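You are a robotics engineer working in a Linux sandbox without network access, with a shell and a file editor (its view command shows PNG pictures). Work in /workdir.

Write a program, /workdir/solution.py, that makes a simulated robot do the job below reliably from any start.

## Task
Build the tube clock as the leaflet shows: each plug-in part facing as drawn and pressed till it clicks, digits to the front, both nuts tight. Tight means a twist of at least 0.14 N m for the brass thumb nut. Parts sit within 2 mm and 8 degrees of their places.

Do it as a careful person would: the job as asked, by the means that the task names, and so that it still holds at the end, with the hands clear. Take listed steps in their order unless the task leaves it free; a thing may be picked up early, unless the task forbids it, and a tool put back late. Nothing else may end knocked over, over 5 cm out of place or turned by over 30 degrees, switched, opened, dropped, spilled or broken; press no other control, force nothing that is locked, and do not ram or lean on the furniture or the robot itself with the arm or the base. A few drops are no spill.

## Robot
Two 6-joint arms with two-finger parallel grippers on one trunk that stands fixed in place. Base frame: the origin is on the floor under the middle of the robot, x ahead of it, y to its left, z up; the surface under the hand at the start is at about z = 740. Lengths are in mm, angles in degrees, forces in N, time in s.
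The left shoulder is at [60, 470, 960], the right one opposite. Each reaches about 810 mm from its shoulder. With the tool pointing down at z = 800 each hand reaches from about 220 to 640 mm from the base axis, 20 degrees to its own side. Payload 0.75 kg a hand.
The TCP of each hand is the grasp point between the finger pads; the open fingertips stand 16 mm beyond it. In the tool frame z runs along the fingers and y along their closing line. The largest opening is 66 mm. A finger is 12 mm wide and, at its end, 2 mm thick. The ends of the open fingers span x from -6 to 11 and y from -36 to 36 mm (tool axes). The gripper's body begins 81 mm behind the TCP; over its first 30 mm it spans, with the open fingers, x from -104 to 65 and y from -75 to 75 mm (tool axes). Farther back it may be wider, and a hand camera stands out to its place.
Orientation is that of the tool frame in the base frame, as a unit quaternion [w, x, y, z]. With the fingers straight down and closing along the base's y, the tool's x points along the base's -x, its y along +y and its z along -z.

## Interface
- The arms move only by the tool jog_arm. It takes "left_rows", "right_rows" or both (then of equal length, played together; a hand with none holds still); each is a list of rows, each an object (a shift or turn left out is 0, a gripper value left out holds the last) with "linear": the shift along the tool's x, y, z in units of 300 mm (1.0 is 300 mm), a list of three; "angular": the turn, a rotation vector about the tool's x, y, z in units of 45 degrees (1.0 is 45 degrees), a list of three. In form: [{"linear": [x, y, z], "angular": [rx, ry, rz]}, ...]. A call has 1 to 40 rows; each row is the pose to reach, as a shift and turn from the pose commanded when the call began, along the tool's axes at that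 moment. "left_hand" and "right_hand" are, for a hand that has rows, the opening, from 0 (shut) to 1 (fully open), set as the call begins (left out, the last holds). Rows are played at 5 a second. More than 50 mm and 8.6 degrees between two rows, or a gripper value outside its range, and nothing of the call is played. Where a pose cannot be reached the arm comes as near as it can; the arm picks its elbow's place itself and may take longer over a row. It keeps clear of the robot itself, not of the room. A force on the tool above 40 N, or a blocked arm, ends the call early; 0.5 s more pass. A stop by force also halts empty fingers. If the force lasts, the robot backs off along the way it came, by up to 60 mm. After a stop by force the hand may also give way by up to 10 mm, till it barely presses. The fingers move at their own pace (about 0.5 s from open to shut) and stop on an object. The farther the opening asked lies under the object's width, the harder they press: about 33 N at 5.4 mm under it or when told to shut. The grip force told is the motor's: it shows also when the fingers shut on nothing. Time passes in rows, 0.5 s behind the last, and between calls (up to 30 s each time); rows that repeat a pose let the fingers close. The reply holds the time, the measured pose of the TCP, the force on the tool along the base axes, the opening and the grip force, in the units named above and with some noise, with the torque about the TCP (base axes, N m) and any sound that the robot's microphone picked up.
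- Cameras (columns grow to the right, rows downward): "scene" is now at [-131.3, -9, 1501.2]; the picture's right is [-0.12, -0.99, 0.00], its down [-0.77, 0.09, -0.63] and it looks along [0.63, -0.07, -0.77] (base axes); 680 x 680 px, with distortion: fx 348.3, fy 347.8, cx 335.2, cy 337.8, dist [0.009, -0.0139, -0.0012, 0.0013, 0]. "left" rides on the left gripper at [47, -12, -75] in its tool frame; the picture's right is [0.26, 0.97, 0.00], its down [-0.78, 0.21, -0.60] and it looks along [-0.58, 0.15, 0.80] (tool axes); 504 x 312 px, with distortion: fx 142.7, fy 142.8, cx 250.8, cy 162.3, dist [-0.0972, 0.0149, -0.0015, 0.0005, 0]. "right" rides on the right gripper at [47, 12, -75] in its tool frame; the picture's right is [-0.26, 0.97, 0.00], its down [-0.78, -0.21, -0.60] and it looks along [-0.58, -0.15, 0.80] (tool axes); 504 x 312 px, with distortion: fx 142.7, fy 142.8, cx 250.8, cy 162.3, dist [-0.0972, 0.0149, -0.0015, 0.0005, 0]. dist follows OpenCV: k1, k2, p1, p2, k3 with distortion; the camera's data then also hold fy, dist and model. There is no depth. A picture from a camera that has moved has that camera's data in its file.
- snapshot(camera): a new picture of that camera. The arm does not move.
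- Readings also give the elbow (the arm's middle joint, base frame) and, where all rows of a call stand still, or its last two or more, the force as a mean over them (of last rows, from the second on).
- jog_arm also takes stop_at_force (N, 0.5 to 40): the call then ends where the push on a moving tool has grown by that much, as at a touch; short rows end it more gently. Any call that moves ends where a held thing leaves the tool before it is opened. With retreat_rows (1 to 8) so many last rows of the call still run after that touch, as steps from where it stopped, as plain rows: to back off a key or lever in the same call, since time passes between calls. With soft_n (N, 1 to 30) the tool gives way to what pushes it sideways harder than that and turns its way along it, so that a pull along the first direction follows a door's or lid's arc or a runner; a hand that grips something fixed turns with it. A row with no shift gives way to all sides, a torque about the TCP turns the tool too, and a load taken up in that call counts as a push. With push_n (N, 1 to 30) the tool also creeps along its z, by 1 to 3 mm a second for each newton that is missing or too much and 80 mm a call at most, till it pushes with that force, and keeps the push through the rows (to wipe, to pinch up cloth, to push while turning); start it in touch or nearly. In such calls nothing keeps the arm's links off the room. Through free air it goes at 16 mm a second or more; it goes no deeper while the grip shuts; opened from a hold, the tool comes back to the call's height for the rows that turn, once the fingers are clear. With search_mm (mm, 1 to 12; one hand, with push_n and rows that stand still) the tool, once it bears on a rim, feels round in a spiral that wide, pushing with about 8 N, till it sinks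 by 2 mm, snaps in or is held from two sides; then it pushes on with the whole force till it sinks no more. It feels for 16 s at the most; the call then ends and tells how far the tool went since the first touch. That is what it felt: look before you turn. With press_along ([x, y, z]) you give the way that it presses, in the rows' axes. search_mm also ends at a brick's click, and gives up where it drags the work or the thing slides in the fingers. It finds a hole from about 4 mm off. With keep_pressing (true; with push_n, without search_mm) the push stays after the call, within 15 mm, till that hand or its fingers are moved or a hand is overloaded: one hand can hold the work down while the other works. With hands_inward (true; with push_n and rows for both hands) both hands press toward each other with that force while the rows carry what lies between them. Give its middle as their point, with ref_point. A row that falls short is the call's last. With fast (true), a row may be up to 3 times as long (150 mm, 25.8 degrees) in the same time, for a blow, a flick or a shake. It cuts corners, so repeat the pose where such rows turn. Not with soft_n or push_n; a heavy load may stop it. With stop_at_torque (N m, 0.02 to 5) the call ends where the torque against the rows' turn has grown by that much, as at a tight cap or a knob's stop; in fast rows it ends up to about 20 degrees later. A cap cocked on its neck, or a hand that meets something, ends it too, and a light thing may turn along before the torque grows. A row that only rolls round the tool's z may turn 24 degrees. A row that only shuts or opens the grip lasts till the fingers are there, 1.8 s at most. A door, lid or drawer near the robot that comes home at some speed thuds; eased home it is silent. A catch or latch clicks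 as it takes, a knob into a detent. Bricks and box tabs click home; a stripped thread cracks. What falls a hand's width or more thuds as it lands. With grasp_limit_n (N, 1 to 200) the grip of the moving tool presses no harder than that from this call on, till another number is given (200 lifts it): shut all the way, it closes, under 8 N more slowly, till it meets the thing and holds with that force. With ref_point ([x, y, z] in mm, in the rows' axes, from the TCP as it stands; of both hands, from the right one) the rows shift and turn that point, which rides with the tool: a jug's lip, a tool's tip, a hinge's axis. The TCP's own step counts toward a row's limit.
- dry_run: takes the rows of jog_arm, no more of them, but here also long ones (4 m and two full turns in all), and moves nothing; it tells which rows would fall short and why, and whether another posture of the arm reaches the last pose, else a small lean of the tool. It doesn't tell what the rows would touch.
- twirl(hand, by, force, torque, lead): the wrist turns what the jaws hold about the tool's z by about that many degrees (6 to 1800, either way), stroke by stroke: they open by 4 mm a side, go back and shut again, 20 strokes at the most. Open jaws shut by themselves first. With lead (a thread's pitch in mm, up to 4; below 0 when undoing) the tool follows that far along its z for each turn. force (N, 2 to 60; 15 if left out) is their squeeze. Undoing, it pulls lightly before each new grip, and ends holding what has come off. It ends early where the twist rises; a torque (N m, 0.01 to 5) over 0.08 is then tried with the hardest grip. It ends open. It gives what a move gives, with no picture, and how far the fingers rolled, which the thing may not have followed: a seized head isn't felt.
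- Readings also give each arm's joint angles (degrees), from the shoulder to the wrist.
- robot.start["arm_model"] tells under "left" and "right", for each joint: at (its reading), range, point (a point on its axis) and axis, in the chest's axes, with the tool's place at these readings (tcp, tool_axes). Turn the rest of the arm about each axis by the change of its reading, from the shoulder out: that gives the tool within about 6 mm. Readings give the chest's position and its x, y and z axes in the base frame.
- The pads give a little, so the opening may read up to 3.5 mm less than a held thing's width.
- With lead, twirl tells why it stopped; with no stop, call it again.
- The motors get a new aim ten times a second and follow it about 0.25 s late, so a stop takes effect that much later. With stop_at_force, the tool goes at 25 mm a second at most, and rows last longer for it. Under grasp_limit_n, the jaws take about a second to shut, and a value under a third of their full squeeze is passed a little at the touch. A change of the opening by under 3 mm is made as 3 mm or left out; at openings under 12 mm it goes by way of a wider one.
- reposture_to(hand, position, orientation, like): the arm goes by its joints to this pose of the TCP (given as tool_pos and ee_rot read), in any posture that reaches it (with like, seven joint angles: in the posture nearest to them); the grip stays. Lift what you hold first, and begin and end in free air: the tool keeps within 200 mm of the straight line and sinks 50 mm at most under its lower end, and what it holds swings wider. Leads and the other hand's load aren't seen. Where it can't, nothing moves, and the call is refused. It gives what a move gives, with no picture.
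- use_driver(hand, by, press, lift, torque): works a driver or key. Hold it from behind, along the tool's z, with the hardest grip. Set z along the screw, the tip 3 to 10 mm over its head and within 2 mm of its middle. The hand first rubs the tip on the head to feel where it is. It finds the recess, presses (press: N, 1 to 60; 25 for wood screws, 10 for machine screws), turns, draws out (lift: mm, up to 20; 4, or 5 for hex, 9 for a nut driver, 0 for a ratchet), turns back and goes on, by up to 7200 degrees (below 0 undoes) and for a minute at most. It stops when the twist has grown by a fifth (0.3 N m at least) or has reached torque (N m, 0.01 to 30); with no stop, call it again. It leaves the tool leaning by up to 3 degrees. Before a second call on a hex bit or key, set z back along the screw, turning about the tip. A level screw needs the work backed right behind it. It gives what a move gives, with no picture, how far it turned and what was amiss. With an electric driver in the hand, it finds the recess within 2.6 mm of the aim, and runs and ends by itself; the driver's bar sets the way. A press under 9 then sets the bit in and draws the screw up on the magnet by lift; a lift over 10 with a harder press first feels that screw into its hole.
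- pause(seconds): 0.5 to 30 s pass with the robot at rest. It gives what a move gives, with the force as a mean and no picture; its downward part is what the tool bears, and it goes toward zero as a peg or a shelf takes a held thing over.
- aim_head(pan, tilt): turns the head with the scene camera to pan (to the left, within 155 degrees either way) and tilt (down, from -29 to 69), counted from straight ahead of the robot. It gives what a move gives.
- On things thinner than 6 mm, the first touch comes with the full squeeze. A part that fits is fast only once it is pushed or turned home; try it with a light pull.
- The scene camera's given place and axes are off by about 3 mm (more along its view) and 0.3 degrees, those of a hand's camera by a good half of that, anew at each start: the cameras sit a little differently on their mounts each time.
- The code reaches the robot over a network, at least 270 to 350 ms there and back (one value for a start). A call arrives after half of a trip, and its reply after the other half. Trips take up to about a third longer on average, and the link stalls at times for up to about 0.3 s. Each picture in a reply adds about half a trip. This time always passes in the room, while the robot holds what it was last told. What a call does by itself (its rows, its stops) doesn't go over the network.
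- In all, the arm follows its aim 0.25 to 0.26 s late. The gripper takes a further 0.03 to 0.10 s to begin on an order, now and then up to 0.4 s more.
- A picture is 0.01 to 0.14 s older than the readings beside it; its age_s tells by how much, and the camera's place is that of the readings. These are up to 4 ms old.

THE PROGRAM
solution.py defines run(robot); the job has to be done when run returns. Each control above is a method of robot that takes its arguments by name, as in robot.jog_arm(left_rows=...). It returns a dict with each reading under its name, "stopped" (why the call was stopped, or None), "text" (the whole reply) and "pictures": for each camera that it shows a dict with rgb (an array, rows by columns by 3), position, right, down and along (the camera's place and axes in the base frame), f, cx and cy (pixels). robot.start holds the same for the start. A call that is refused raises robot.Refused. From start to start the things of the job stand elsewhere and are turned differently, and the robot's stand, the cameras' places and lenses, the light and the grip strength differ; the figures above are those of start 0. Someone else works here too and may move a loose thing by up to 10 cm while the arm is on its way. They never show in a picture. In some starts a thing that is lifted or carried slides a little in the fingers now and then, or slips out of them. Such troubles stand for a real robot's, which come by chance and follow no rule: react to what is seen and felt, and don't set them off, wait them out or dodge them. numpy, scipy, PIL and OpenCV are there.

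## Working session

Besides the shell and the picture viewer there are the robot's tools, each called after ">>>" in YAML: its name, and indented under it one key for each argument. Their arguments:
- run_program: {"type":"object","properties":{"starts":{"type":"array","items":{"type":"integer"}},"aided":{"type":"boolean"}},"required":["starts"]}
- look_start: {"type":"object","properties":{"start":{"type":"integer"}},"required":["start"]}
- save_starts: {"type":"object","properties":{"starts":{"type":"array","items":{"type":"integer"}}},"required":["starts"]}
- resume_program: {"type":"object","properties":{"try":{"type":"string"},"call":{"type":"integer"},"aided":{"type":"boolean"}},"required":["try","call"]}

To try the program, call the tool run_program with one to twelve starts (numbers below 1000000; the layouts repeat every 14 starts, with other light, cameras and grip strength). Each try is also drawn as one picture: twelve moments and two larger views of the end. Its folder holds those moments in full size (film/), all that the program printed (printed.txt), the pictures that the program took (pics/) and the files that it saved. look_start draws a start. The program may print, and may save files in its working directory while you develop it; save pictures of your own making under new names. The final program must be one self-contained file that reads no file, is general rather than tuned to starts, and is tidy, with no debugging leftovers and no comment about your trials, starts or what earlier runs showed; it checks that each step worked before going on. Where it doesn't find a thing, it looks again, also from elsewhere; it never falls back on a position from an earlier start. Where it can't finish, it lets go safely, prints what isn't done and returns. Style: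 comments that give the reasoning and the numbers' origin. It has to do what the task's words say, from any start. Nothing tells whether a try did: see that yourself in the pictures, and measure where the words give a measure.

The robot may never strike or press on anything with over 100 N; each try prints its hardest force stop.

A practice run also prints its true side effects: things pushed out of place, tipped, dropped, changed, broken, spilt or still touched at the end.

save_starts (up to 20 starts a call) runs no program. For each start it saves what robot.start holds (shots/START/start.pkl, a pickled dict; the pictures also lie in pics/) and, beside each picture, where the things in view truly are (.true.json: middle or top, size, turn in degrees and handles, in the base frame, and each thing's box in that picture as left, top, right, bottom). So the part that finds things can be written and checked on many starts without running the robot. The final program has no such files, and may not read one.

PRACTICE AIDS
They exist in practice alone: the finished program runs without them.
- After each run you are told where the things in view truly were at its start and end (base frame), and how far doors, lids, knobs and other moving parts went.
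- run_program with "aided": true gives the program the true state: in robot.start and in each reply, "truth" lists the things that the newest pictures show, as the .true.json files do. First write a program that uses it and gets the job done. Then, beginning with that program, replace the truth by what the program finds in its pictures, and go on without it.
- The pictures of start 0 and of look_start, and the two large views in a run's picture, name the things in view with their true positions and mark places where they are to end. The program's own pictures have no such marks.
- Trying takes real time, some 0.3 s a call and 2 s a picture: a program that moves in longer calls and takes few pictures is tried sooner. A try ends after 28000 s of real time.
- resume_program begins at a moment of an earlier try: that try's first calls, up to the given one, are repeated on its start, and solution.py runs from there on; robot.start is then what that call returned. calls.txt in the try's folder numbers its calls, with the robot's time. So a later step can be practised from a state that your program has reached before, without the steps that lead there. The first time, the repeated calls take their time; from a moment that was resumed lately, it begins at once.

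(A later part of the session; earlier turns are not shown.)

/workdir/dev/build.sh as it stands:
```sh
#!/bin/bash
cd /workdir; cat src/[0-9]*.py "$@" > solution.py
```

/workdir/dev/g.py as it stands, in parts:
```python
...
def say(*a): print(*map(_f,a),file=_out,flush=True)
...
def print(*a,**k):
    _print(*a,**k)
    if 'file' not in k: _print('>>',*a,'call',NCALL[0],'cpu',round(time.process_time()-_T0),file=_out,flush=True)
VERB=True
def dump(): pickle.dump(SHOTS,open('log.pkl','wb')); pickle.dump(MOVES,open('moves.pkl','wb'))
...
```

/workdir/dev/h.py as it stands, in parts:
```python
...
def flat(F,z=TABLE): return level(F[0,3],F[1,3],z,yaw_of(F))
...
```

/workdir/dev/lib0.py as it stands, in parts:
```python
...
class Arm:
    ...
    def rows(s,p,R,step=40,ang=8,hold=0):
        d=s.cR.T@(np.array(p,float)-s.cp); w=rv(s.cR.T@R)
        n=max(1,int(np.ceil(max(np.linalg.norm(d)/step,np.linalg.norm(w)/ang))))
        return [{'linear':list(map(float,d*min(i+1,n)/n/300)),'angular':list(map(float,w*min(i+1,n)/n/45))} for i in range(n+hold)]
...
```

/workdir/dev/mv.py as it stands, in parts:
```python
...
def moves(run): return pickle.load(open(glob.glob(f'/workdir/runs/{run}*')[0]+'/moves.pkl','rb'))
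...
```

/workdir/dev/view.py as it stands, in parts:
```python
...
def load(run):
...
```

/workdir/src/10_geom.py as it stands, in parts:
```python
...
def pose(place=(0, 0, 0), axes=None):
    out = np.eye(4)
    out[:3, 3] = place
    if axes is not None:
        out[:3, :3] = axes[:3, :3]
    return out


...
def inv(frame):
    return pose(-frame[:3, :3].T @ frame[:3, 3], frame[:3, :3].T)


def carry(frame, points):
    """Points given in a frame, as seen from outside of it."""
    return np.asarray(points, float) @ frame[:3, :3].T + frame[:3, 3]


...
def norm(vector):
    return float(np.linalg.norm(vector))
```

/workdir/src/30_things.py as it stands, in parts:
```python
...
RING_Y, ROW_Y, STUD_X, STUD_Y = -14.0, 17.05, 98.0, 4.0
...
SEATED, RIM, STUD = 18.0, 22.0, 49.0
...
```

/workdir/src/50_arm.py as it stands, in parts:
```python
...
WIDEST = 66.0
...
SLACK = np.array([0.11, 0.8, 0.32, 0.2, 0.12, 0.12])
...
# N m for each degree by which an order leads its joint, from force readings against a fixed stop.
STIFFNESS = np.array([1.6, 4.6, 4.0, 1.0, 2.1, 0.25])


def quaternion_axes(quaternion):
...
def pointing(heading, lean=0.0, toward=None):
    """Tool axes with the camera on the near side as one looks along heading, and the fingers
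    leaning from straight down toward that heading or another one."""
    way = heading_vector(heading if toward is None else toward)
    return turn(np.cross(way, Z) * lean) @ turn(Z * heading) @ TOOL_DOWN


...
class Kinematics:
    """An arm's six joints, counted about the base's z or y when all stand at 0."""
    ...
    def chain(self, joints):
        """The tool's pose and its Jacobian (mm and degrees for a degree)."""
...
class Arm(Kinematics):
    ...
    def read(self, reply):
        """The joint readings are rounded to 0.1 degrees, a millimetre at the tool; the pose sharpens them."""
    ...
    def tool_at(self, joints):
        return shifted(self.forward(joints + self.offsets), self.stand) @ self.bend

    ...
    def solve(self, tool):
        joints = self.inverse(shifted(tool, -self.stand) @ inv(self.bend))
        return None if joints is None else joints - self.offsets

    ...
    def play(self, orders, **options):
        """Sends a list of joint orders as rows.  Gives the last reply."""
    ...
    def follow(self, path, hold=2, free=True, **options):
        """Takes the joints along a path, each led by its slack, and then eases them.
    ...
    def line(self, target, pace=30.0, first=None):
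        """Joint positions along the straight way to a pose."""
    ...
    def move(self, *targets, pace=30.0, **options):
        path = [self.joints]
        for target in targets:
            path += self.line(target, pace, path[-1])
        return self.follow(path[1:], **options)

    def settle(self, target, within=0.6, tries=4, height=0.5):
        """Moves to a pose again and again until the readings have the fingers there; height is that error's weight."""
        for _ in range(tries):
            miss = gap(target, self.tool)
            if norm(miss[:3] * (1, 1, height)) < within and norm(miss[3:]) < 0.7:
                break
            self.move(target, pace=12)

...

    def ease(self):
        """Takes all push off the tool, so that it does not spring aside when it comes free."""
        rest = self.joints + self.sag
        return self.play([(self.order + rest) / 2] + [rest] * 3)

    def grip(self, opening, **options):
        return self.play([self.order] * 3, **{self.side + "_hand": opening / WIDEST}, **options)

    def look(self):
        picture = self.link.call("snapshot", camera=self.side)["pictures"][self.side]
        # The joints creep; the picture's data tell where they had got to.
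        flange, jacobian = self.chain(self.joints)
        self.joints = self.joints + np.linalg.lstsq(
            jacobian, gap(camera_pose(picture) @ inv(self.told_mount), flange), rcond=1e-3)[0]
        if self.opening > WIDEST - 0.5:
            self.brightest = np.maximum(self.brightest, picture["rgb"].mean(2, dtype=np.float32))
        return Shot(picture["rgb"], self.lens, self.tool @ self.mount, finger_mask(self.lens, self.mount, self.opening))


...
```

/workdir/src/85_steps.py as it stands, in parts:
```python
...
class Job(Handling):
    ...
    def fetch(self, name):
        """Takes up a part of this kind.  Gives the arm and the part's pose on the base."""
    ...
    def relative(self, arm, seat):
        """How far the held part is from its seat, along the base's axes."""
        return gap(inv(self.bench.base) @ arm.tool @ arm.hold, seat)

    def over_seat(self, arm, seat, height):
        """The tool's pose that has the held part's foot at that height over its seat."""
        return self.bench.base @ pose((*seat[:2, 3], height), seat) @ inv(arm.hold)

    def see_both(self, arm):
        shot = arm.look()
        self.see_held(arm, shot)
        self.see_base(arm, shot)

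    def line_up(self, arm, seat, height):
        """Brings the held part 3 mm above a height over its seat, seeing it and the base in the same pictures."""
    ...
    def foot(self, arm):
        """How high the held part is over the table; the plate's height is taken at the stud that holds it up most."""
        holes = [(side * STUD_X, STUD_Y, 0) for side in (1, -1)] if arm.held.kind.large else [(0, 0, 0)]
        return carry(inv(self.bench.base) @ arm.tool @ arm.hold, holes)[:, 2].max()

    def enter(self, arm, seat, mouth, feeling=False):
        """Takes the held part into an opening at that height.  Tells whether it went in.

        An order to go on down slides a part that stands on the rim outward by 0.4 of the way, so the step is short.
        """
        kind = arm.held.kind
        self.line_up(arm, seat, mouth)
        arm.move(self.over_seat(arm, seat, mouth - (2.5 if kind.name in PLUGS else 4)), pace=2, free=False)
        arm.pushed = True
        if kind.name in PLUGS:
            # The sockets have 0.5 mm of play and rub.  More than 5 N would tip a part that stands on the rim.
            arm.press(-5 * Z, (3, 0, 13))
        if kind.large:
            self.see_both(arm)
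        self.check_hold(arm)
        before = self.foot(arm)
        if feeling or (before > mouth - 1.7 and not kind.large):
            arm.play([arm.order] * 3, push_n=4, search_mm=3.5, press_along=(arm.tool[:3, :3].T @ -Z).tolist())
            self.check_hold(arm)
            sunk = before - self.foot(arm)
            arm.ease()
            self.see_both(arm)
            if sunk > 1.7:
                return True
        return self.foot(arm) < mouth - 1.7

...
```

View /workdir/v/a.png

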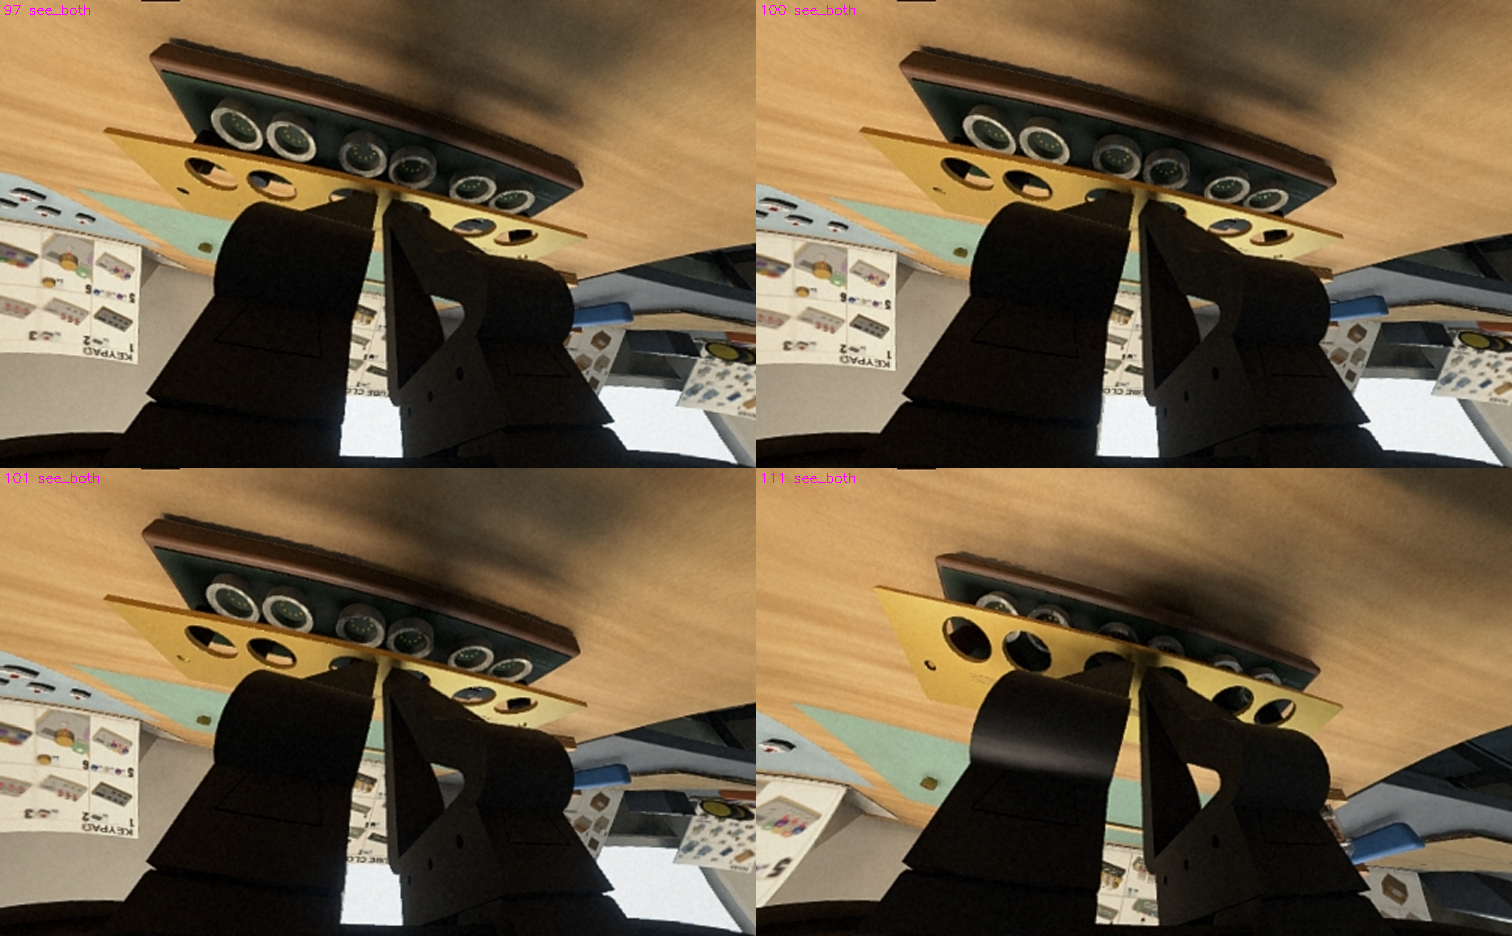

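```bash
cd /workdir/dev && export OMP_NUM_THREADS=1 && cat > mv3.py <<'E'
from common import *
K=Kinematics((0,0,0)); rows=[]
for r in glob.glob('/workdir/runs/033_*'):
    M=pickle.load(open(r+'/moves.pkl','rb')); prev={}
    for side,call,j,short,way,travel,sag,slack,op,held in M:
        T,J=K.chain(j); e=J@short; out=T[:2,3]/norm(T[:2,3])
        p=prev.get(side)
        if p is not None and travel<2.5:
            same=all(way[k]==p[1][k] for k in (1,2))
            rows.append((call-p[0],p[2],travel,same,e[:2]@out,e[0]*out[1]-e[1]*out[0],e[2],*short,*way,*p[1]))
        prev[side]=(call,way,travel)
A=np.array(rows,float); print(len(A))
def st(name,m): print(name,m.sum(),'rms rad/tan/z',np.sqrt((A[m,4:7]**2).mean(0)),'med lat',np.median(np.hypot(A[m,4],A[m,5])).round(2),'p90',np.percentile(np.hypot(A[m,4],A[m,5]),90).round(2),'joint',np.sqrt((A[m,7:13]**2).mean(0)))
st('all',A[:,0]>0); st('consecutive',A[:,0]==1); st('cons small prev',(A[:,0]==1)&(A[:,1]<2.5)); st('cons same',(A[:,0]==1)&(A[:,3]==1)); st('after look',(A[:,0]==2)); st('later',(A[:,0]>2))
for lo,hi in((0,.2),(.2,.5),(.5,1),(1,2.5)): st(f'travel {lo}-{hi}',(A[:,2]>=lo)&(A[:,2]<hi))
for k in range(6):
    for name,m in (('still',A[:,13+k]==0),('same',(A[:,13+k]!=0)&(A[:,13+k]==A[:,19+k])),('rev',(A[:,13+k]!=0)&(A[:,13+k]==-A[:,19+k])),('fresh',(A[:,13+k]!=0)&(A[:,19+k]==0))):
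        w=np.where(A[m,13+k]==0,1,A[m,13+k]); print(k,name,m.sum(),'mean %.3f sd %.3f'%((A[m,7+k]*w).mean(),(A[m,7+k]*w).std()),end=' | ')
    print()
E
python mv3.py; for s in 1 3 6 8; do awk '/^== plate/{on=1} /^== nut/{on=0} on' ../runs/033_start$s/out.txt | grep -E 'plan|lined|enter|mounted|call ' | cut -c1-150; done
```

```text
1295
all 1295 rms rad/tan/z [1.06 0.95 1.8 ] med lat 0.96 p90 2.09 joint [0.1  0.2  0.24 0.18 0.22 0.22]
consecutive 745 rms rad/tan/z [0.97 0.77 1.34] med lat 0.88 p90 1.83 joint [0.08 0.15 0.23 0.15 0.23 0.21]
cons small prev 663 rms rad/tan/z [0.96 0.72 1.23] med lat 0.87 p90 1.76 joint [0.08 0.13 0.23 0.15 0.22 0.21]
cons same 251 rms rad/tan/z [0.93 0.69 1.18] med lat 0.81 p90 1.65 joint [0.07 0.14 0.22 0.17 0.22 0.24]
after look 276 rms rad/tan/z [1.16 1.25 1.65] med lat 1.2 p90 2.48 joint [0.13 0.2  0.27 0.18 0.23 0.2 ]
later 274 rms rad/tan/z [1.19 1.05 2.78] med lat 0.94 p90 2.1 joint [0.12 0.29 0.23 0.22 0.21 0.26]
travel 0-0.2 161 rms rad/tan/z [0.8  0.57 0.97] med lat 0.8 p90 1.49 joint [0.06 0.1  0.16 0.12 0.2  0.16]
travel 0.2-0.5 620 rms rad/tan/z [0.93 0.72 1.28] med lat 0.92 p90 1.78 joint [0.08 0.14 0.22 0.15 0.21 0.21]
travel 0.5-1 253 rms rad/tan/z [1.21 1.29 1.56] med lat 1.17 p90 2.41 joint [0.14 0.19 0.28 0.25 0.24 0.29]
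travel 1-2.5 261 rms rad/tan/z [1.31 1.21 3.04] med lat 1.1 p90 2.71 joint [0.13 0.32 0.28 0.18 0.24 0.22]
0 still 391 mean 0.001 sd 0.035 | 0 same 527 mean 0.043 sd 0.111 | 0 rev 295 mean 0.028 sd 0.108 | 0 fresh 82 mean 0.028 sd 0.136 | 
1 still 168 mean 0.011 sd 0.049 | 1 same 720 mean 0.068 sd 0.187 | 1 rev 341 mean 0.076 sd 0.217 | 1 fresh 66 mean 0.070 sd 0.211 | 
2 still 224 mean 0.012 sd 0.124 | 2 same 589 mean 0.053 sd 0.251 | 2 rev 381 mean -0.009 sd 0.271 | 2 fresh 101 mean 0.037 sd 0.193 | 
3 still 351 mean -0.013 sd 0.104 | 3 same 414 mean 0.019 sd 0.171 | 3 rev 368 mean -0.039 sd 0.227 | 3 fresh 162 mean 0.039 sd 0.158 | 
4 still 256 mean 0.026 sd 0.201 | 4 same 549 mean 0.038 sd 0.232 | 4 rev 348 mean -0.001 sd 0.215 | 4 fresh 142 mean 0.053 sd 0.223 | 
5 still 362 mean 0.014 sd 0.143 | 5 same 433 mean 0.039 sd 0.229 | 5 rev 347 mean -0.015 sd 0.274 | 5 fresh 153 mean 0.047 sd 0.213 | 
== plate call 375
  plan plate [619.4 42.3] -93.9 left lean 25 roll 5 w 14 to [298.3 -40.0] leeway 0.38 28.78
  plan plate [620.7 42.6] -93.62 left lean 34 roll -0 w 14 to [298.3 -40.0] leeway 2.32 25.26
  took plate open 12.7 grip 28.8 hold [-6.6 -30.5 22.7] call 393
  lined [0.3 0.6 3.2 0.1 -0.1 -0.1]
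  enter False foot -1.11 [0.6 0.2 0.3 0.0 0.2] err [-3.3 0.7 -0.6] 0.2
  lined [0.3 -0.2 2.8 -0.0 0.1 -0.2]
  enter False foot -0.31 [1.5 0.8 0.3 0.1 -0.2] err [-3.9 0.8 -0.8] -0.1
  lined [-1.0 0.5 2.1 0.1 0.1 0.2]
   call 426 stopped in row 3 (left hand): it sank and bears again, or is held from two sides; the comm  [-2.1, -1.4, -8.3]
  enter True foot -12.38 [0.2 -0.8 5.9 -0.0 0.1] err [-3.7 0.4 -0.8] 0.0 tilt 6
  mounted #96 plate 0.85 [0.0 -0.6 -0.3 -0.2 -0.1 -0.0] true err [-3.0 -0.1 -0.7] -0.2
>> plate: in place call 435 cpu 141
== plate call 323
  plan plate [586.0 -182.8] -87.2 right lean 8 roll -0 w 5 to [299.4 -21.8] leeway 11.02 27.49
  took plate open 3.8 grip 28.8 hold [-10.3 0.1 14.9] call 336
  lined [-0.0 0.4 3.2 0.0 0.0 0.3]
  enter False foot -0.25 [-0.2 1.1 -0.0 0.0 0.0] err [2.2 2.1 -0.3] -0.3
  lined [-0.5 0.4 3.5 0.2 0.3 -0.1]
  enter False foot -0.83 [-0.3 0.7 -0.2 2.3 -0.0] err [1.8 2.3 -0.0] -0.4 tilt 2
  lined [0.0 -0.1 3.4 0.1 0.1 -0.2]
   call 367 None  [-2.8, 0.8, -4.6]
  enter True foot -10.34 [-0.0 0.0 14.4 0.2 0.0] err [1.9 2.3 -0.0] 0.0 tilt 15
  mounted #90 plate 0.97 [0.0 -0.4 0.1 -0.2 0.2 0.1] true err [2.2 2.1 -0.6] -0.7
>> plate: in place call 376 cpu 134
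== plate call 379
  plan plate [630.0 94.8] -95.77 left lean 34 roll -0 w 5 to [290.6 -10.0] leeway 4.5 25.84
  took plate open 3.6 grip 31.3 hold [-4.2 0.2 21.9] call 395
  lined [1.3 0.2 4.0 0.1 -0.1 -0.1]
  enter False foot -0.8 [-0.6 1.1 0.2 1.0 -0.4] err [-2.5 0.0 -0.3] -0.4 tilt 1
  lined [-0.1 0.1 2.3 0.1 -0.1 -0.0]
  enter False foot -0.73 [0.5 2.4 0.5 -0.1 0.1] err [-2.3 -0.1 -0.4] 0.1 tilt 1
  lined [0.0 -0.6 3.2 0.0 0.1 0.0]
   call 429 None 
  enter True foot -4.51 [0.4 0.4 -0.3 -0.9 0.1] err [-2.4 -0.2 -0.2] -0.6 tilt 1
  mounted #97 plate 0.87 [0.1 -0.2 0.0 0.2 0.1 0.3] true err [-2.4 -0.4 -0.5] -0.2
>> plate: in place call 438 cpu 149
== plate call 381
  plan plate [656.5 99.0] -85.14 left lean 34 roll -0 w 14 to [290.3 -36.9] leeway 1.43 27.68
  took plate open 12.9 grip 26.8 hold [-4.4 -30.5 22.4] call 395
  lined [0.2 0.6 3.2 0.1 -0.2 0.2]
  enter False foot -0.29 [1.0 0.9 0.6 0.2 -0.1] err [5.5 -0.5 -0.2] -0.5
  lined [-0.2 0.2 3.3 0.0 -0.0 -0.0]
  enter True foot -4.66 [-0.5 -0.1 -0.5 0.6 0.3] err [5.8 -0.9 -0.5] -0.1 tilt 1
  mounted #91 plate 0.88 [-0.1 -0.2 -0.1 -0.2 0.1 0.2] true err [6.1 -1.3 -0.4] -0.6
>> plate: in place call 424 cpu 136
```

```bash
cd /workdir && cat > dev/x.py <<'E'
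def main(job):
    arm=job.arms[1]; rng=np.random.default_rng(1); R={}
    P=arm.solve(pose((300,-60,900),pointing(10,10)))
    arm.move(arm.tool_at(P)); arm.settle(arm.tool_at(P)); O=P+arm.sag; S=SLACK
    def go(orders): arm.play(orders); return arm.joints-P
    def ramp(a,b,n): return [a+(b-a)*(k+1)/n for k in range(n)]
    for name,d,n in (('big fast',1.5,1),('big slow',1.5,8),('small fast',0.4,1),('small slow',0.4,8),('mid slow',0.8,16)):
        out=[]
        for i in range(14):
            sh=np.zeros(6) if i<6 else rng.uniform(-.2,.2,6)
            a=go([O-S-d]*3); b=go(ramp(O-S-d,O+S+sh,n)+[O+S+sh]*3); c=go([O+sh]*3)
            out.append((sh,a,b,c))
        R[name]=np.array(out)
    for name,amp,n,per in (('dither1',0.6,24,1),('dither2',0.6,16,2),('dither3',0.3,12,3)):
        out=[]
        for i in range(14):
            sh=np.zeros(6) if i<6 else rng.uniform(-.2,.2,6)
            rows=[O+sh+(-1)**k*(S*0.8+(amp+0.2*S)*(1-k/n)) for k in range(n) for _ in range(per)]
            c=go(rows+[O+sh]*3); out.append((sh,c,c,c))
        R[name]=np.array(out)
    out=[]
    go([O-S-1]*3); go([O]*3)
    for i in range(50): o=O+S*0.6+i*0.025*np.array([1,1,1,1,1,1]); out.append((o-O,go([o]*2)))
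    R['creep']=np.array(out)
    pickle.dump(R,open('R.pkl','wb'))
E
dev/build.sh dev/g.py dev/x.py
```

```text
(no output)
```

>>> run_program:
  starts: [3]
  aided: true

```text
start 3: the program ran to its end; ended at 793 s after 309 calls; force stops 0; side effects: none; picture: runs/036_start3/film.png
truly, at the start (base frame, mm): clock base middle [342.0, 34.0, 764.0], turned -97.0 degrees; gold cover plate middle [581.0, -183.0, 753.0], turned -87.0 degrees; black sleeve middle [531.0, -321.0, 749.0], turned -61.0 degrees; black sleeve middle [402.0, -107.0, 749.0], turned -158.0 degrees; controller chip middle [601.0, -464.0, 744.0], turned -64.0 degrees; red power module middle [513.0, -164.0, 748.0], turned 82.0 degrees; blue timer module middle [401.0, -186.0, 746.0], turned -144.0 degrees; brass thumb nut middle [591.0, -337.0, 746.0], turned -116.0 degrees; brass thumb nut middle [668.0, -280.0, 746.0], turned -100.0 degrees; digit tube middle [472.0, 145.0, 778.0], turned -83.0 degrees; digit tube middle [471.0, 99.0, 778.0], turned -105.0 degrees; digit tube middle [470.0, 53.0, 778.0], turned -66.0 degrees; digit tube middle [524.0, 144.0, 778.0], turned -96.0 degrees; digit tube middle [523.0, 98.0, 778.0], turned -79.0 degrees; digit tube middle [522.0, 52.0, 778.0], turned -119.0 degrees; tube rack middle [497.0, 99.0, 748.0], turned -91.0 degrees
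truly, at the end (base frame, mm): clock base middle [342.0, 34.0, 764.0], turned -97.0 degrees; gold cover plate middle [581.0, -183.0, 753.0], turned -87.0 degrees; black sleeve middle [402.0, -107.0, 749.0], turned -158.0 degrees; red power module middle [513.0, -164.0, 748.0], turned 82.0 degrees; blue timer module middle [401.0, -186.0, 746.0], turned -144.0 degrees; brass thumb nut middle [591.0, -337.0, 746.0], turned -116.0 degrees; brass thumb nut middle [668.0, -280.0, 746.0], turned -100.0 degrees; digit tube middle [472.0, 145.0, 778.0], turned -83.0 degrees; digit tube middle [471.0, 99.0, 778.0], turned -105.0 degrees; digit tube middle [470.0, 53.0, 778.0], turned -66.0 degrees; digit tube middle [524.0, 144.0, 778.0], turned -96.0 degrees; digit tube middle [523.0, 98.0, 778.0], turned -79.0 degrees; digit tube middle [522.0, 52.0, 778.0], turned -119.0 degrees; tube rack middle [497.0, 99.0, 748.0], turned -91.0 degrees; cover rest middle [581.0, -183.0, 746.0], turned -89.0 degrees; green solder spool middle [542.0, 340.0, 754.0], turned -75.0 degrees
```

```bash
cd /workdir/dev && cat > r2.py <<'E'
from common import *
R=pickle.load(open(glob.glob(f'/workdir/runs/{sys.argv[1]}*/R.pkl')[0],'rb'))
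for k,A in R.items():
    if k=='creep': continue
    print(k)
    print('  repeat sd',A[1:6,2].std(0),'eased',A[1:6,3].std(0),'mean',A[1:6,3].mean(0))
    print('  shift  sd',(A[6:,2]-A[6:,0]).std(0),'eased',(A[6:,3]-A[6:,0]).std(0),'mean',(A[6:,3]-A[6:,0]).mean(0))
import matplotlib; matplotlib.use('Agg'); import matplotlib.pyplot as plt
A=R['creep']; f,ax=plt.subplots(2,3,figsize=(12,6))
for k in range(6): ax.flat[k].plot(A[:,0,k],A[:,1,k],'.-')
plt.savefig('/workdir/v/a.png',dpi=80)
E
python r2.py 036 || true
```

```text
big fast
  repeat sd [0.06 0.09 0.09 0.07 0.12 0.04] eased [0.07 0.08 0.08 0.06 0.03 0.09] mean [ 0.09  0.04 -0.11 -0.09  0.18  0.39]
  shift  sd [0.08 0.1  0.12 0.14 0.11 0.08] eased [0.07 0.1  0.09 0.11 0.13 0.08] mean [ 0.08  0.02 -0.02 -0.01  0.17  0.39]
big slow
  repeat sd [0.07 0.06 0.06 0.12 0.16 0.17] eased [0.04 0.06 0.08 0.1  0.11 0.12] mean [ 0.05  0.17 -0.03 -0.01  0.12  0.38]
  shift  sd [0.05 0.11 0.15 0.15 0.11 0.13] eased [0.05 0.1  0.13 0.11 0.11 0.17] mean [ 0.13  0.22 -0.11 -0.07  0.09  0.43]
small fast
  repeat sd [0.07 0.09 0.17 0.1  0.21 0.1 ] eased [0.03 0.11 0.18 0.11 0.14 0.09] mean [ 0.12  0.4  -0.26 -0.1   0.07  0.64]
  shift  sd [0.1  0.11 0.17 0.14 0.19 0.25] eased [0.09 0.1  0.16 0.11 0.14 0.15] mean [ 0.21  0.3  -0.17 -0.15  0.03  0.68]
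small slow
  repeat sd [0.03 0.05 0.1  0.1  0.1  0.07] eased [0.03 0.05 0.07 0.07 0.09 0.07] mean [ 0.23  0.34 -0.17 -0.17  0.02  0.79]
  shift  sd [0.06 0.07 0.14 0.06 0.13 0.14] eased [0.06 0.08 0.15 0.04 0.11 0.17] mean [ 0.29  0.39 -0.18 -0.26 -0.    0.86]
mid slow
  repeat sd [0.03 0.05 0.1  0.07 0.05 0.05] eased [0.03 0.06 0.11 0.06 0.11 0.05] mean [ 0.31  0.35  0.01 -0.28 -0.12  0.92]
  shift  sd [0.07 0.09 0.08 0.13 0.12 0.14] eased [0.06 0.09 0.09 0.08 0.14 0.06] mean [ 0.37  0.42 -0.04 -0.28 -0.11  0.95]
dither1
  repeat sd [0.02 0.04 0.08 0.13 0.08 0.16] eased [0.02 0.04 0.08 0.13 0.08 0.16] mean [ 0.38  0.35 -0.07 -0.42 -0.26  1.08]
  shift  sd [0.05 0.07 0.09 0.04 0.09 0.1 ] eased [0.05 0.07 0.09 0.04 0.09 0.1 ] mean [ 0.37  0.36 -0.17 -0.37 -0.15  0.97]
dither2
  repeat sd [0.03 0.09 0.14 0.07 0.08 0.08] eased [0.03 0.09 0.14 0.07 0.08 0.08] mean [ 0.4   0.33 -0.11 -0.49 -0.36  0.96]
  shift  sd [0.05 0.07 0.13 0.11 0.13 0.08] eased [0.05 0.07 0.13 0.11 0.13 0.08] mean [ 0.44  0.31 -0.05 -0.41 -0.32  0.97]
dither3
  repeat sd [0.03 0.08 0.15 0.11 0.12 0.14] eased [0.03 0.08 0.15 0.11 0.12 0.14] mean [ 0.42  0.3  -0.15 -0.37 -0.18  0.93]
  shift  sd [0.04 0.07 0.12 0.09 0.1  0.1 ] eased [0.04 0.07 0.12 0.09 0.1  0.1 ] mean [ 0.41  0.37 -0.15 -0.34 -0.24  0.87]Traceback (most recent call last):
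  File "/workdir/dev/r2.py", line 8, in <module>
    import matplotlib; matplotlib.use('Agg'); import matplotlib.pyplot as plt
    ^^^^^^^^^^^^^^^^^
ModuleNotFoundError: No module named 'matplotlib'
```

```bash
cd /workdir/dev && cat > r3.py <<'E'
from common import *
R=pickle.load(open(glob.glob(f'/workdir/runs/036*/R.pkl')[0],'rb'))
A=R['creep']
for k in range(6): print(k,' '.join('%d'%round(100*v) for v in A[:,1,k]-A[0,1,k]))
for n in ('big slow','small slow'):
  A=R[n]
  for i in range(6): print(n,A[i,1],A[i,2],A[i,3])
E
python r3.py; sed -n 20,26p ../runs/036_start3/calls.txt | cut -c1-600
```

```text
0 0 2 3 3 4 4 18 19 19 20 33 34 35 35 36 42 50 51 51 51 56 56 60 61 66 67 69 69 72 79 84 85 88 89 92 97 101 100 113 114 113 115 115 115 113 115 117 121 120 119
1 0 1 4 8 9 9 8 19 20 20 22 27 29 32 33 68 69 71 71 73 70 82 85 85 86 88 95 97 98 97 97 99 115 116 117 120 120 119 124 127 128 150 150 151 154 156 158 163 166 168
2 0 3 20 20 22 27 29 30 32 36 38 40 38 39 41 43 39 40 42 42 48 42 39 44 48 49 44 41 40 41 45 62 59 60 60 62 68 71 69 70 72 73 74 74 72 72 69 71 69 73
3 0 1 7 13 13 14 12 14 14 12 23 23 21 25 24 21 31 31 32 32 32 45 46 44 44 42 47 47 48 49 49 51 51 52 51 52 54 60 59 60 62 117 117 117 122 127 125 125 123 124
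4 0 0 2 2 2 -1 3 1 1 0 1 2 0 3 3 62 60 59 60 59 58 89 90 83 79 81 108 111 110 111 107 92 103 102 102 102 98 100 103 103 103 123 123 122 123 133 139 136 140 133
5 0 1 5 4 5 1 11 17 17 18 17 28 24 28 29 27 45 56 67 67 79 77 78 74 77 77 83 82 84 86 94 96 97 97 94 102 114 112 124 119 123 124 124 124 123 127 128 125 125 129
big slow [-1.58 -1.46 -1.62 -1.5  -1.51 -1.24] [0.11 0.14 0.01 0.24 0.12 0.35] [ 0.05  0.16 -0.01  0.23  0.2   0.27]
big slow [-1.44 -1.45 -1.79 -1.68 -1.26 -1.32] [ 0.    0.12 -0.02  0.01 -0.03  0.46] [-0.    0.13 -0.01 -0.01  0.    0.56]
big slow [-1.46 -1.56 -1.5  -1.84 -1.39 -0.91] [ 0.07  0.28 -0.12  0.02  0.2   0.37] [ 0.06  0.27 -0.1   0.05  0.3   0.36]
big slow [-1.43 -1.36 -1.68 -1.59 -1.4  -1.11] [ 0.2   0.17 -0.1   0.12  0.01  0.79] [ 0.08  0.2  -0.11  0.13  0.19  0.19]
big slow [-1.47 -1.57 -1.25 -1.73 -1.71 -0.91] [ 0.02  0.15  0.04 -0.18 -0.06  0.29] [ 0.02  0.13  0.1  -0.14  0.    0.39]
big slow [-1.64 -1.53 -1.72 -1.6  -1.2  -1.21] [ 0.1   0.1   0.01 -0.17 -0.28  0.38] [ 0.09  0.12 -0.05 -0.08  0.1   0.4 ]
small slow [-0.31 -0.23 -0.39 -0.58 -0.58  0.26] [ 0.18  0.28 -0.19 -0.12 -0.07  0.77] [ 0.2   0.29 -0.17 -0.19 -0.07  0.86]
small slow [-0.22 -0.07 -0.71 -0.49 -0.27  0.27] [ 0.28  0.37 -0.31 -0.22 -0.01  0.89] [ 0.28  0.37 -0.28 -0.24  0.08  0.9 ]
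small slow [-0.23  0.05 -0.85 -0.56 -0.15  0.17] [ 0.2   0.28 -0.1  -0.09 -0.3   0.74] [ 0.19  0.29 -0.12 -0.16  0.07  0.79]
small slow [-0.28 -0.19 -0.59 -0.88 -0.6   0.33] [ 0.25  0.27 -0.09 -0.27 -0.14  0.79] [ 0.25  0.3  -0.09 -0.25 -0.08  0.79]
small slow [-0.19 -0.02 -0.75 -0.75 -0.53  0.18] [ 0.23  0.39 -0.2  -0.16 -0.11  0.7 ] [ 0.23  0.41 -0.22 -0.1  -0.1   0.69]
small slow [-0.24 -0.04 -0.8  -0.58 -0.27 -0.  ] [ 0.2   0.34 -0.02  0.02 -0.08  0.7 ] [ 0.22  0.35 -0.13 -0.07  0.12  0.78]
20 35.1 s jog_arm
21 36.5 s jog_arm
22 38.4 s jog_arm
23 39.8 s jog_arm
24 41.2 s jog_arm
25 43.0 s jog_arm
26 44.5 s jog_arm
```

```bash
cd /workdir && cat > dev/x.py <<'E'
def main(job):
    arm=job.arms[1]; rng=np.random.default_rng(1); R={}
    T=pose((300,-20,880),pointing(10,10))
    arm.move(T); arm.settle(T); arm.grip(0); arm.settle(T); E=np.eye(6)
    for k in range(6):
      for n in (1,5):
        out=[]
        for i in range(12):
            d=(-1)**(i//2)*rng.uniform(.1,.5); j0=arm.joints.copy(); o=arm.order.copy()
            rest=o.copy(); rest[k]=j0[k]+d+arm.sag[k]; lead=rest+E[k]*np.sign(d)*SLACK[k]
            first=o+E[k]*np.sign(d)*SLACK[k]*.8
            arm.play([first+(lead-first)*(q+1)/n for q in range(n)]+[lead]*2+[rest]*2)
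            out.append((d*E[k],arm.joints-j0))
        R[k,n]=np.array(out)
    out=[]
    for i in range(12):
        j0=arm.joints.copy(); arm.play([arm.order]*5); out.append((0*j0,arm.joints-j0))
    R[0,0]=np.array(out)
    pickle.dump(R,open('R.pkl','wb'))
E
dev/build.sh dev/g.py dev/x.py
cat > dev/r4.py <<'E'
from common import *
R=pickle.load(open(glob.glob(f'/workdir/runs/{sys.argv[1]}*/R.pkl')[0],'rb'))
for (k,n),A in R.items():
    e=A[:,1]-A[:,0]; print(k,n,'rms',np.sqrt((e**2).mean(0)),'own sd %.2f'%e[:,k].std(),' '.join('%d>%d'%(100*a,100*b) for a,b in A[:,:,k]))
E
```

```text
(no output)
```

>>> run_program:
  starts: [3]
  aided: true

```text
start 3: the program ran to its end; ended at 364 s after 166 calls; force stops 0; side effects: none; picture: runs/037_start3/film.png
truly, at the start (base frame, mm): clock base middle [342.0, 34.0, 764.0], turned -97.0 degrees; gold cover plate middle [581.0, -183.0, 753.0], turned -87.0 degrees; black sleeve middle [531.0, -321.0, 749.0], turned -61.0 degrees; black sleeve middle [402.0, -107.0, 749.0], turned -158.0 degrees; controller chip middle [601.0, -464.0, 744.0], turned -64.0 degrees; red power module middle [513.0, -164.0, 748.0], turned 82.0 degrees; blue timer module middle [401.0, -186.0, 746.0], turned -144.0 degrees; brass thumb nut middle [591.0, -337.0, 746.0], turned -116.0 degrees; brass thumb nut middle [668.0, -280.0, 746.0], turned -100.0 degrees; digit tube middle [472.0, 145.0, 778.0], turned -83.0 degrees; digit tube middle [471.0, 99.0, 778.0], turned -105.0 degrees; digit tube middle [470.0, 53.0, 778.0], turned -66.0 degrees; digit tube middle [524.0, 144.0, 778.0], turned -96.0 degrees; digit tube middle [523.0, 98.0, 778.0], turned -79.0 degrees; digit tube middle [522.0, 52.0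, 778.0], turned -119.0 degrees; tube rack middle [497.0, 99.0, 748.0], turned -91.0 degrees
truly, at the end (base frame, mm): clock base middle [342.0, 34.0, 764.0], turned -97.0 degrees; black sleeve middle [531.0, -321.0, 749.0], turned -61.0 degrees; black sleeve middle [402.0, -107.0, 749.0], turned -158.0 degrees; controller chip middle [601.0, -464.0, 744.0], turned -64.0 degrees; red power module middle [513.0, -164.0, 748.0], turned 82.0 degrees; blue timer module middle [401.0, -186.0, 746.0], turned -144.0 degrees; brass thumb nut middle [668.0, -280.0, 746.0], turned -100.0 degrees; digit tube middle [472.0, 145.0, 778.0], turned -83.0 degrees; digit tube middle [471.0, 99.0, 778.0], turned -105.0 degrees; digit tube middle [470.0, 53.0, 778.0], turned -66.0 degrees; digit tube middle [524.0, 144.0, 778.0], turned -96.0 degrees; digit tube middle [523.0, 98.0, 778.0], turned -79.0 degrees; digit tube middle [522.0, 52.0, 778.0], turned -119.0 degrees; tube rack middle [497.0, 99.0, 748.0], turned -91.0 degrees; green solder spool middle [542.0, 340.0, 754.0], turned -75.0 degrees
```

```bash
cd /workdir/dev && python r4.py 037
```

```text
0 1 rms [0.32 0.02 0.03 0.09 0.06 0.11] own sd 0.32 30>1 48>1 -15>-6 -47>-2 22>2 26>1 -43>-1 -26>0 31>0 11>0 -40>0 -31>0
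0 5 rms [0.28 0.03 0.06 0.11 0.14 0.07] own sd 0.28 23>2 41>0 -22>0 -28>0 15>-1 26>4 -18>-1 -20>-1 40>3 21>0 -29>-4 -49>-1
1 1 rms [0.03 0.31 0.05 0.1  0.11 0.08] own sd 0.30 48>0 38>0 -31>-1 -21>-3 16>2 48>2 -30>-2 -14>-4 34>3 41>0 -34>-7 -46>-34
1 5 rms [0.01 0.25 0.07 0.11 0.17 0.1 ] own sd 0.24 11>0 31>0 -28>-7 -12>-6 35>0 44>7 -33>-18 -20>-11 43>2 30>1 -30>-13 -40>-23
2 1 rms [0.07 0.03 0.31 0.16 0.18 0.15] own sd 0.24 15>2 42>-3 -37>-50 -41>-9 17>3 42>-1 -17>-71 -13>-23 44>2 44>11 -45>-34 -28>-36
2 5 rms [0.02 0.02 0.18 0.12 0.3  0.12] own sd 0.16 20>-3 10>9 -35>-54 -38>-37 43>17 21>2 -18>-6 -35>-33 42>17 48>15 -16>-9 -29>-15
3 1 rms [0.02 0.03 0.05 0.24 0.2  0.05] own sd 0.18 45>70 26>3 -33>0 -10>0 36>59 46>47 -43>-52 -45>0 36>51 19>34 -40>-10 -18>0
3 5 rms [0.01 0.01 0.02 0.2  0.08 0.03] own sd 0.20 43>58 12>0 -43>-32 -16>1 25>0 22>1 -37>-2 -17>0 25>1 10>-1 -20>-9 -26>-1
4 1 rms [0.02 0.02 0.03 0.09 0.3  0.01] own sd 0.30 14>11 35>28 -25>5 -39>2 36>1 27>6 -44>4 -35>0 42>10 23>-3 -31>0 -17>0
4 5 rms [0.01 0.01 0.03 0.04 0.28 0.04] own sd 0.28 49>3 19>5 -20>3 -12>0 20>16 40>4 -37>0 -15>0 25>6 26>0 -36>0 -28>2
5 1 rms [0.06 0.01 0.04 0.09 0.2  0.28] own sd 0.15 33>81 43>56 -39>1 -24>0 27>28 24>37 -14>4 -18>10 21>19 22>57 -22>3 -33>6
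5 5 rms [0.02 0.02 0.04 0.09 0.05 0.31] own sd 0.31 48>2 40>6 -41>0 -40>0 33>13 46>17 -37>4 -30>0 13>16 29>9 -18>0 -15>-6
0 0 rms [0.01 0.01 0.02 0.01 0.02 0.02] own sd 0.01 0>0 0>0 0>0 0>1 0>0 0>0 0>0 0>0 0>0 0>0 0>0 0>0
```

```bash
cd /workdir/dev && export OMP_NUM_THREADS=1 && cat > mv4.py <<'E'
from common import *
rows=[]
for r in glob.glob('/workdir/runs/033_*'):
    M=pickle.load(open(r+'/moves.pkl','rb')); prev={}
    for side,call,j,short,way,travel,sag,slack,op,held in M:
        p=prev.get(side)
        if p is not None and call-p[0]==1 and travel<3: rows.append((j+short-p[1],j-p[1],slack))
        prev[side]=(call,j)
A=np.array(rows)
im=np.full((800,1200,3),255,np.uint8)
for k in range(6):
    x0,y0=200+400*(k%3),200+400*(k//3)
    cv2.line(im,(x0-190,y0+190),(x0+190,y0-190),(200,200,200)); cv2.line(im,(x0-190,y0),(x0+190,y0),(200,200,200))
    for a,b in A[:,:2,k]:
        if max(abs(a),abs(b))<1: cv2.circle(im,(int(x0+190*a),int(y0-190*b)),1,(160,0,0),-1)
    cv2.putText(im,f'j{k} slack {np.median(A[:,2,k]):.2f}',(x0-190,y0-170),0,.5,(0,0,0))
cv2.imwrite('/workdir/v/a.png',im)
E
python mv4.py
```

```text
(no output)
```

View /workdir/v/a.png

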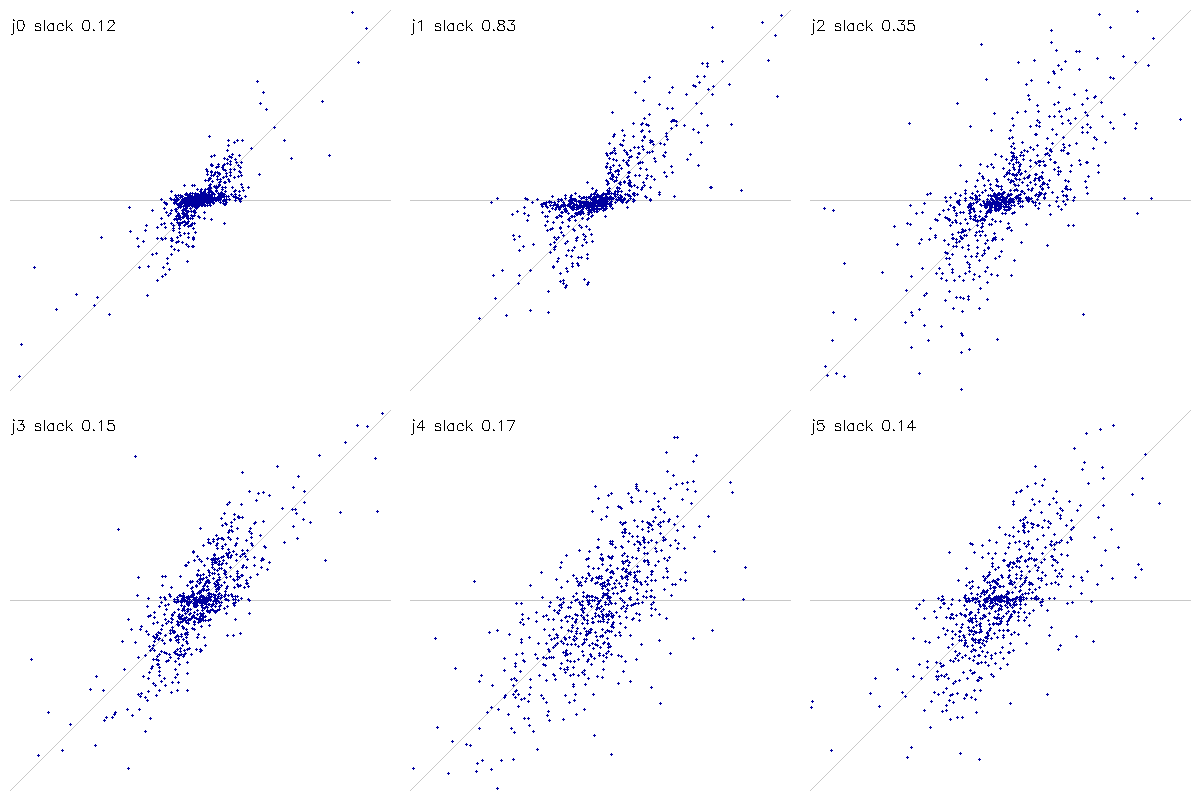

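```bash
cd /workdir/dev && cat > r5.py <<'E'
from common import *
R=pickle.load(open(glob.glob(f'/workdir/runs/037*/R.pkl')[0],'rb'))
for key in ((0,1),(0,5),(1,5),(2,5),(4,5)):
    print(key)
    for a,b in R[key]: print('%5.2f'%a[key[0]],b)
E
python r5.py; sed -n 8,14p ../runs/037_start3/calls.txt; head -20 ../runs/037_start3/out.txt
```

```text
(0, 1)
 0.30 [ 0.01 -0.04  0.03 -0.03 -0.18  0.18]
 0.48 [ 0.02  0.   -0.05  0.01  0.06  0.11]
-0.16 [-0.07  0.01 -0.06  0.31  0.03 -0.3 ]
-0.48 [-0.03 -0.02 -0.    0.01  0.01 -0.07]
 0.22 [ 0.03 -0.05  0.02 -0.09 -0.01  0.02]
 0.27 [ 0.01 -0.   -0.01 -0.02 -0.    0.07]
-0.43 [-0.01 -0.01  0.   -0.    0.01 -0.  ]
-0.26 [-0.   -0.   -0.02 -0.   -0.   -0.  ]
 0.32 [ 0.   -0.01 -0.   -0.    0.01 -0.  ]
 0.11 [ 0.01 -0.   -0.   -0.06  0.    0.01]
-0.40 [-0.01 -0.01 -0.01 -0.    0.   -0.  ]
-0.32 [ 0.01 -0.    0.   -0.03 -0.01  0.01]
(0, 5)
 0.23 [ 0.03 -0.01 -0.03  0.22  0.03  0.02]
 0.42 [ 0.   -0.01 -0.   -0.    0.01 -0.  ]
-0.22 [ 0.   -0.03  0.05 -0.09 -0.05 -0.02]
-0.28 [-0.   -0.03  0.04 -0.   -0.1   0.  ]
 0.15 [-0.02 -0.01  0.03 -0.12 -0.07  0.08]
 0.26 [ 0.05 -0.01  0.02 -0.06 -0.    0.09]
-0.18 [-0.02 -0.02  0.02  0.03 -0.01 -0.07]
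-0.20 [-0.01 -0.03 -0.13  0.11  0.41 -0.1 ]
 0.40 [ 0.03  0.03 -0.08 -0.18  0.03  0.1 ]
 0.21 [ 0.01 -0.06  0.11  0.   -0.12 -0.04]
-0.29 [-0.04  0.01 -0.03  0.16 -0.   -0.11]
-0.49 [-0.02  0.    0.03 -0.04 -0.18 -0.05]
(1, 5)
 0.12 [ 0.   -0.01 -0.02 -0.02  0.05 -0.06]
 0.31 [ 0.    0.01 -0.01  0.02  0.04 -0.  ]
-0.28 [-0.01 -0.08 -0.08 -0.05  0.06  0.06]
-0.12 [-0.   -0.06 -0.02 -0.03 -0.09  0.05]
 0.36 [-0.04 -0.01  0.03  0.18 -0.18 -0.04]
 0.44 [ 0.01  0.08 -0.13 -0.16  0.28  0.02]
-0.34 [-0.01 -0.18  0.06 -0.06 -0.12  0.11]
-0.20 [ 0.   -0.11 -0.02  0.2   0.08  0.12]
 0.44 [-0.02  0.03 -0.06  0.03  0.15 -0.01]
 0.30 [-0.    0.01  0.01 -0.1  -0.09 -0.09]
-0.30 [ 0.02 -0.13  0.03 -0.13 -0.1   0.19]
-0.40 [-0.   -0.23  0.18 -0.01 -0.42  0.18]
(2, 5)
 0.21 [ 0.01 -0.02 -0.04 -0.08  0.17  0.01]
 0.10 [ 0.02 -0.03  0.09 -0.09 -0.2   0.09]
-0.36 [-0.03  0.02 -0.54 -0.11  0.24  0.3 ]
-0.39 [-0.02 -0.   -0.38  0.19  0.21  0.04]
 0.43 [-0.01 -0.03  0.18 -0.08 -0.4   0.09]
 0.21 [ 0.02 -0.02  0.03 -0.04  0.08  0.01]
-0.19 [-0.    0.02 -0.07 -0.01 -0.42  0.17]
-0.36 [ 0.02 -0.   -0.33 -0.05  0.67 -0.01]
 0.42 [-0.05 -0.01  0.17  0.16 -0.33 -0.16]
 0.49 [-0.   -0.01  0.15 -0.16  0.01 -0.12]
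-0.16 [-0.    0.01 -0.09  0.08 -0.    0.09]
-0.29 [-0.01  0.05 -0.16  0.17  0.18  0.01]
(4, 5)
 0.50 [ 0.02 -0.01  0.04 -0.05  0.03  0.01]
 0.20 [-0.01 -0.02  0.04  0.05  0.05  0.04]
-0.20 [-0.01  0.01 -0.05  0.06  0.03 -0.01]
-0.13 [ 0.   -0.01 -0.   -0.    0.   -0.  ]
 0.20 [ 0.    0.   -0.01 -0.08  0.17  0.01]
 0.41 [ 0.01 -0.    0.    0.    0.04 -0.04]
-0.38 [-0.02 -0.    0.    0.07  0.   -0.08]
-0.15 [-0.01 -0.01 -0.    0.01  0.01  0.04]
 0.25 [ 0.01  0.   -0.01 -0.01  0.06 -0.04]
 0.27 [ 0.02 -0.    0.02 -0.02  0.01  0.01]
-0.37 [-0.02 -0.   -0.01  0.03 -0.    0.03]
-0.28 [ 0.    0.02 -0.06 -0.02  0.03  0.06]
8 17.1 s jog_arm
9 18.7 s jog_arm
10 20.4 s jog_arm
11 22.2 s jog_arm
12 24.0 s jog_arm
13 25.9 s jog_arm
14 27.7 s jog_arm
```

```bash
cd /workdir && python - <<'E'
import re
s=open('src/50_arm.py').read()
a=s.index('        # The joints creep; the picture'); b=s.index('        if self.opening > WIDEST - 0.5:')
s=s[:a]+s[b:]
s=s.replace('''    def ease(self):''','''    def dipped(self, joints, by):
        """The joints with the tool let down so far by the shoulder alone."""
        return joints + SHOULDER * by / -self.chain(joints)[1][2, 1]

    def dip(self, by):
        """Lets the tool down with only one joint moving, which strays half as far as a straight move does."""
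        end = self.order + SHOULDER * (self.dipped(self.joints, by) + self.sag + self.slack - self.order)
        return self.play([self.order + (end - self.order) * share for share in (0.5, 0.7, 0.85, 1, 1, 1)])

    def ease(self):''')
s=s.replace('''STIFFNESS = np.array([1.6, 4.6, 4.0, 1.0, 2.1, 0.25])
''','''STIFFNESS = np.array([1.6, 4.6, 4.0, 1.0, 2.1, 0.25])
SHOULDER, WRIST = np.eye(6)[[1, 5]]
''')
open('src/50_arm.py','w').write(s)
s=open('src/85_steps.py').read()
s=s.replace('''    def enter(self, arm, seat, mouth, feeling=False):''','''    def land(self, arm, seat, mouth, play, depth):
        """Lets the held part down on to an opening at that height.  Gives how far below it the part got.

        The joints stick and slip by a millimetre, so the hand tries poses in the air till one of them is right.
        """
        points = [(side * STUD_X, STUD_Y, 0) for side in (1, -1)] if arm.held.kind.large else [(0, 0, 0)]
        for tries in range(14):
            above = self.foot(arm) - mouth
            landing = inv(self.bench.base) @ arm.tool_at(arm.dipped(arm.joints, above)) @ arm.hold
            miss = np.linalg.norm((carry(landing, points) - carry(seat, points))[:, :2], axis=1).max()
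            if miss < play * (1 + 0.08 * tries) and 1.2 < above < 6:
                break
            goal = arm.solve(self.over_seat(arm, seat, mouth))
            arm.follow([arm.dipped(goal, -above if 2 < above < 5 else -3.5)], free=above > 1.2)
        self.info = (tries, miss, above)
        arm.dip(self.foot(arm) - mouth + depth)
        arm.pushed = True
        return mouth - self.foot(arm)

    def enter(self, arm, seat, mouth, feeling=False):''')
open('src/85_steps.py','w').write(s)
E
cat > dev/x.py <<'E'
RESUME=('033_start9',438); VERB=False
def main(job):
    arm,seat=job.fetch('plate'); rng=np.random.default_rng(0)
    job.line_up(arm,seat,STUD)
    for i in range(24):
        if i%3==0: job.see_both(arm)
        d=job.land(arm,seat,STUD,0.45,3.0)
        say('LAND',i,job.info,'depth',d,job.relative(arm,seat)[[0,1,3,4,5]],'F',arm.force,'call',NCALL[0])
        if d>1.5:
            job.see_both(arm); say('   in',job.relative(arm,seat)[[0,1,3,4,5]],job.foot(arm))
        arm.ease()
        arm.follow([arm.dipped(arm.joints,-4-d)],free=False)
        if d>1.5: job.see_both(arm)
E
dev/build.sh dev/g.py dev/x.py
```

```text
(no output)
```

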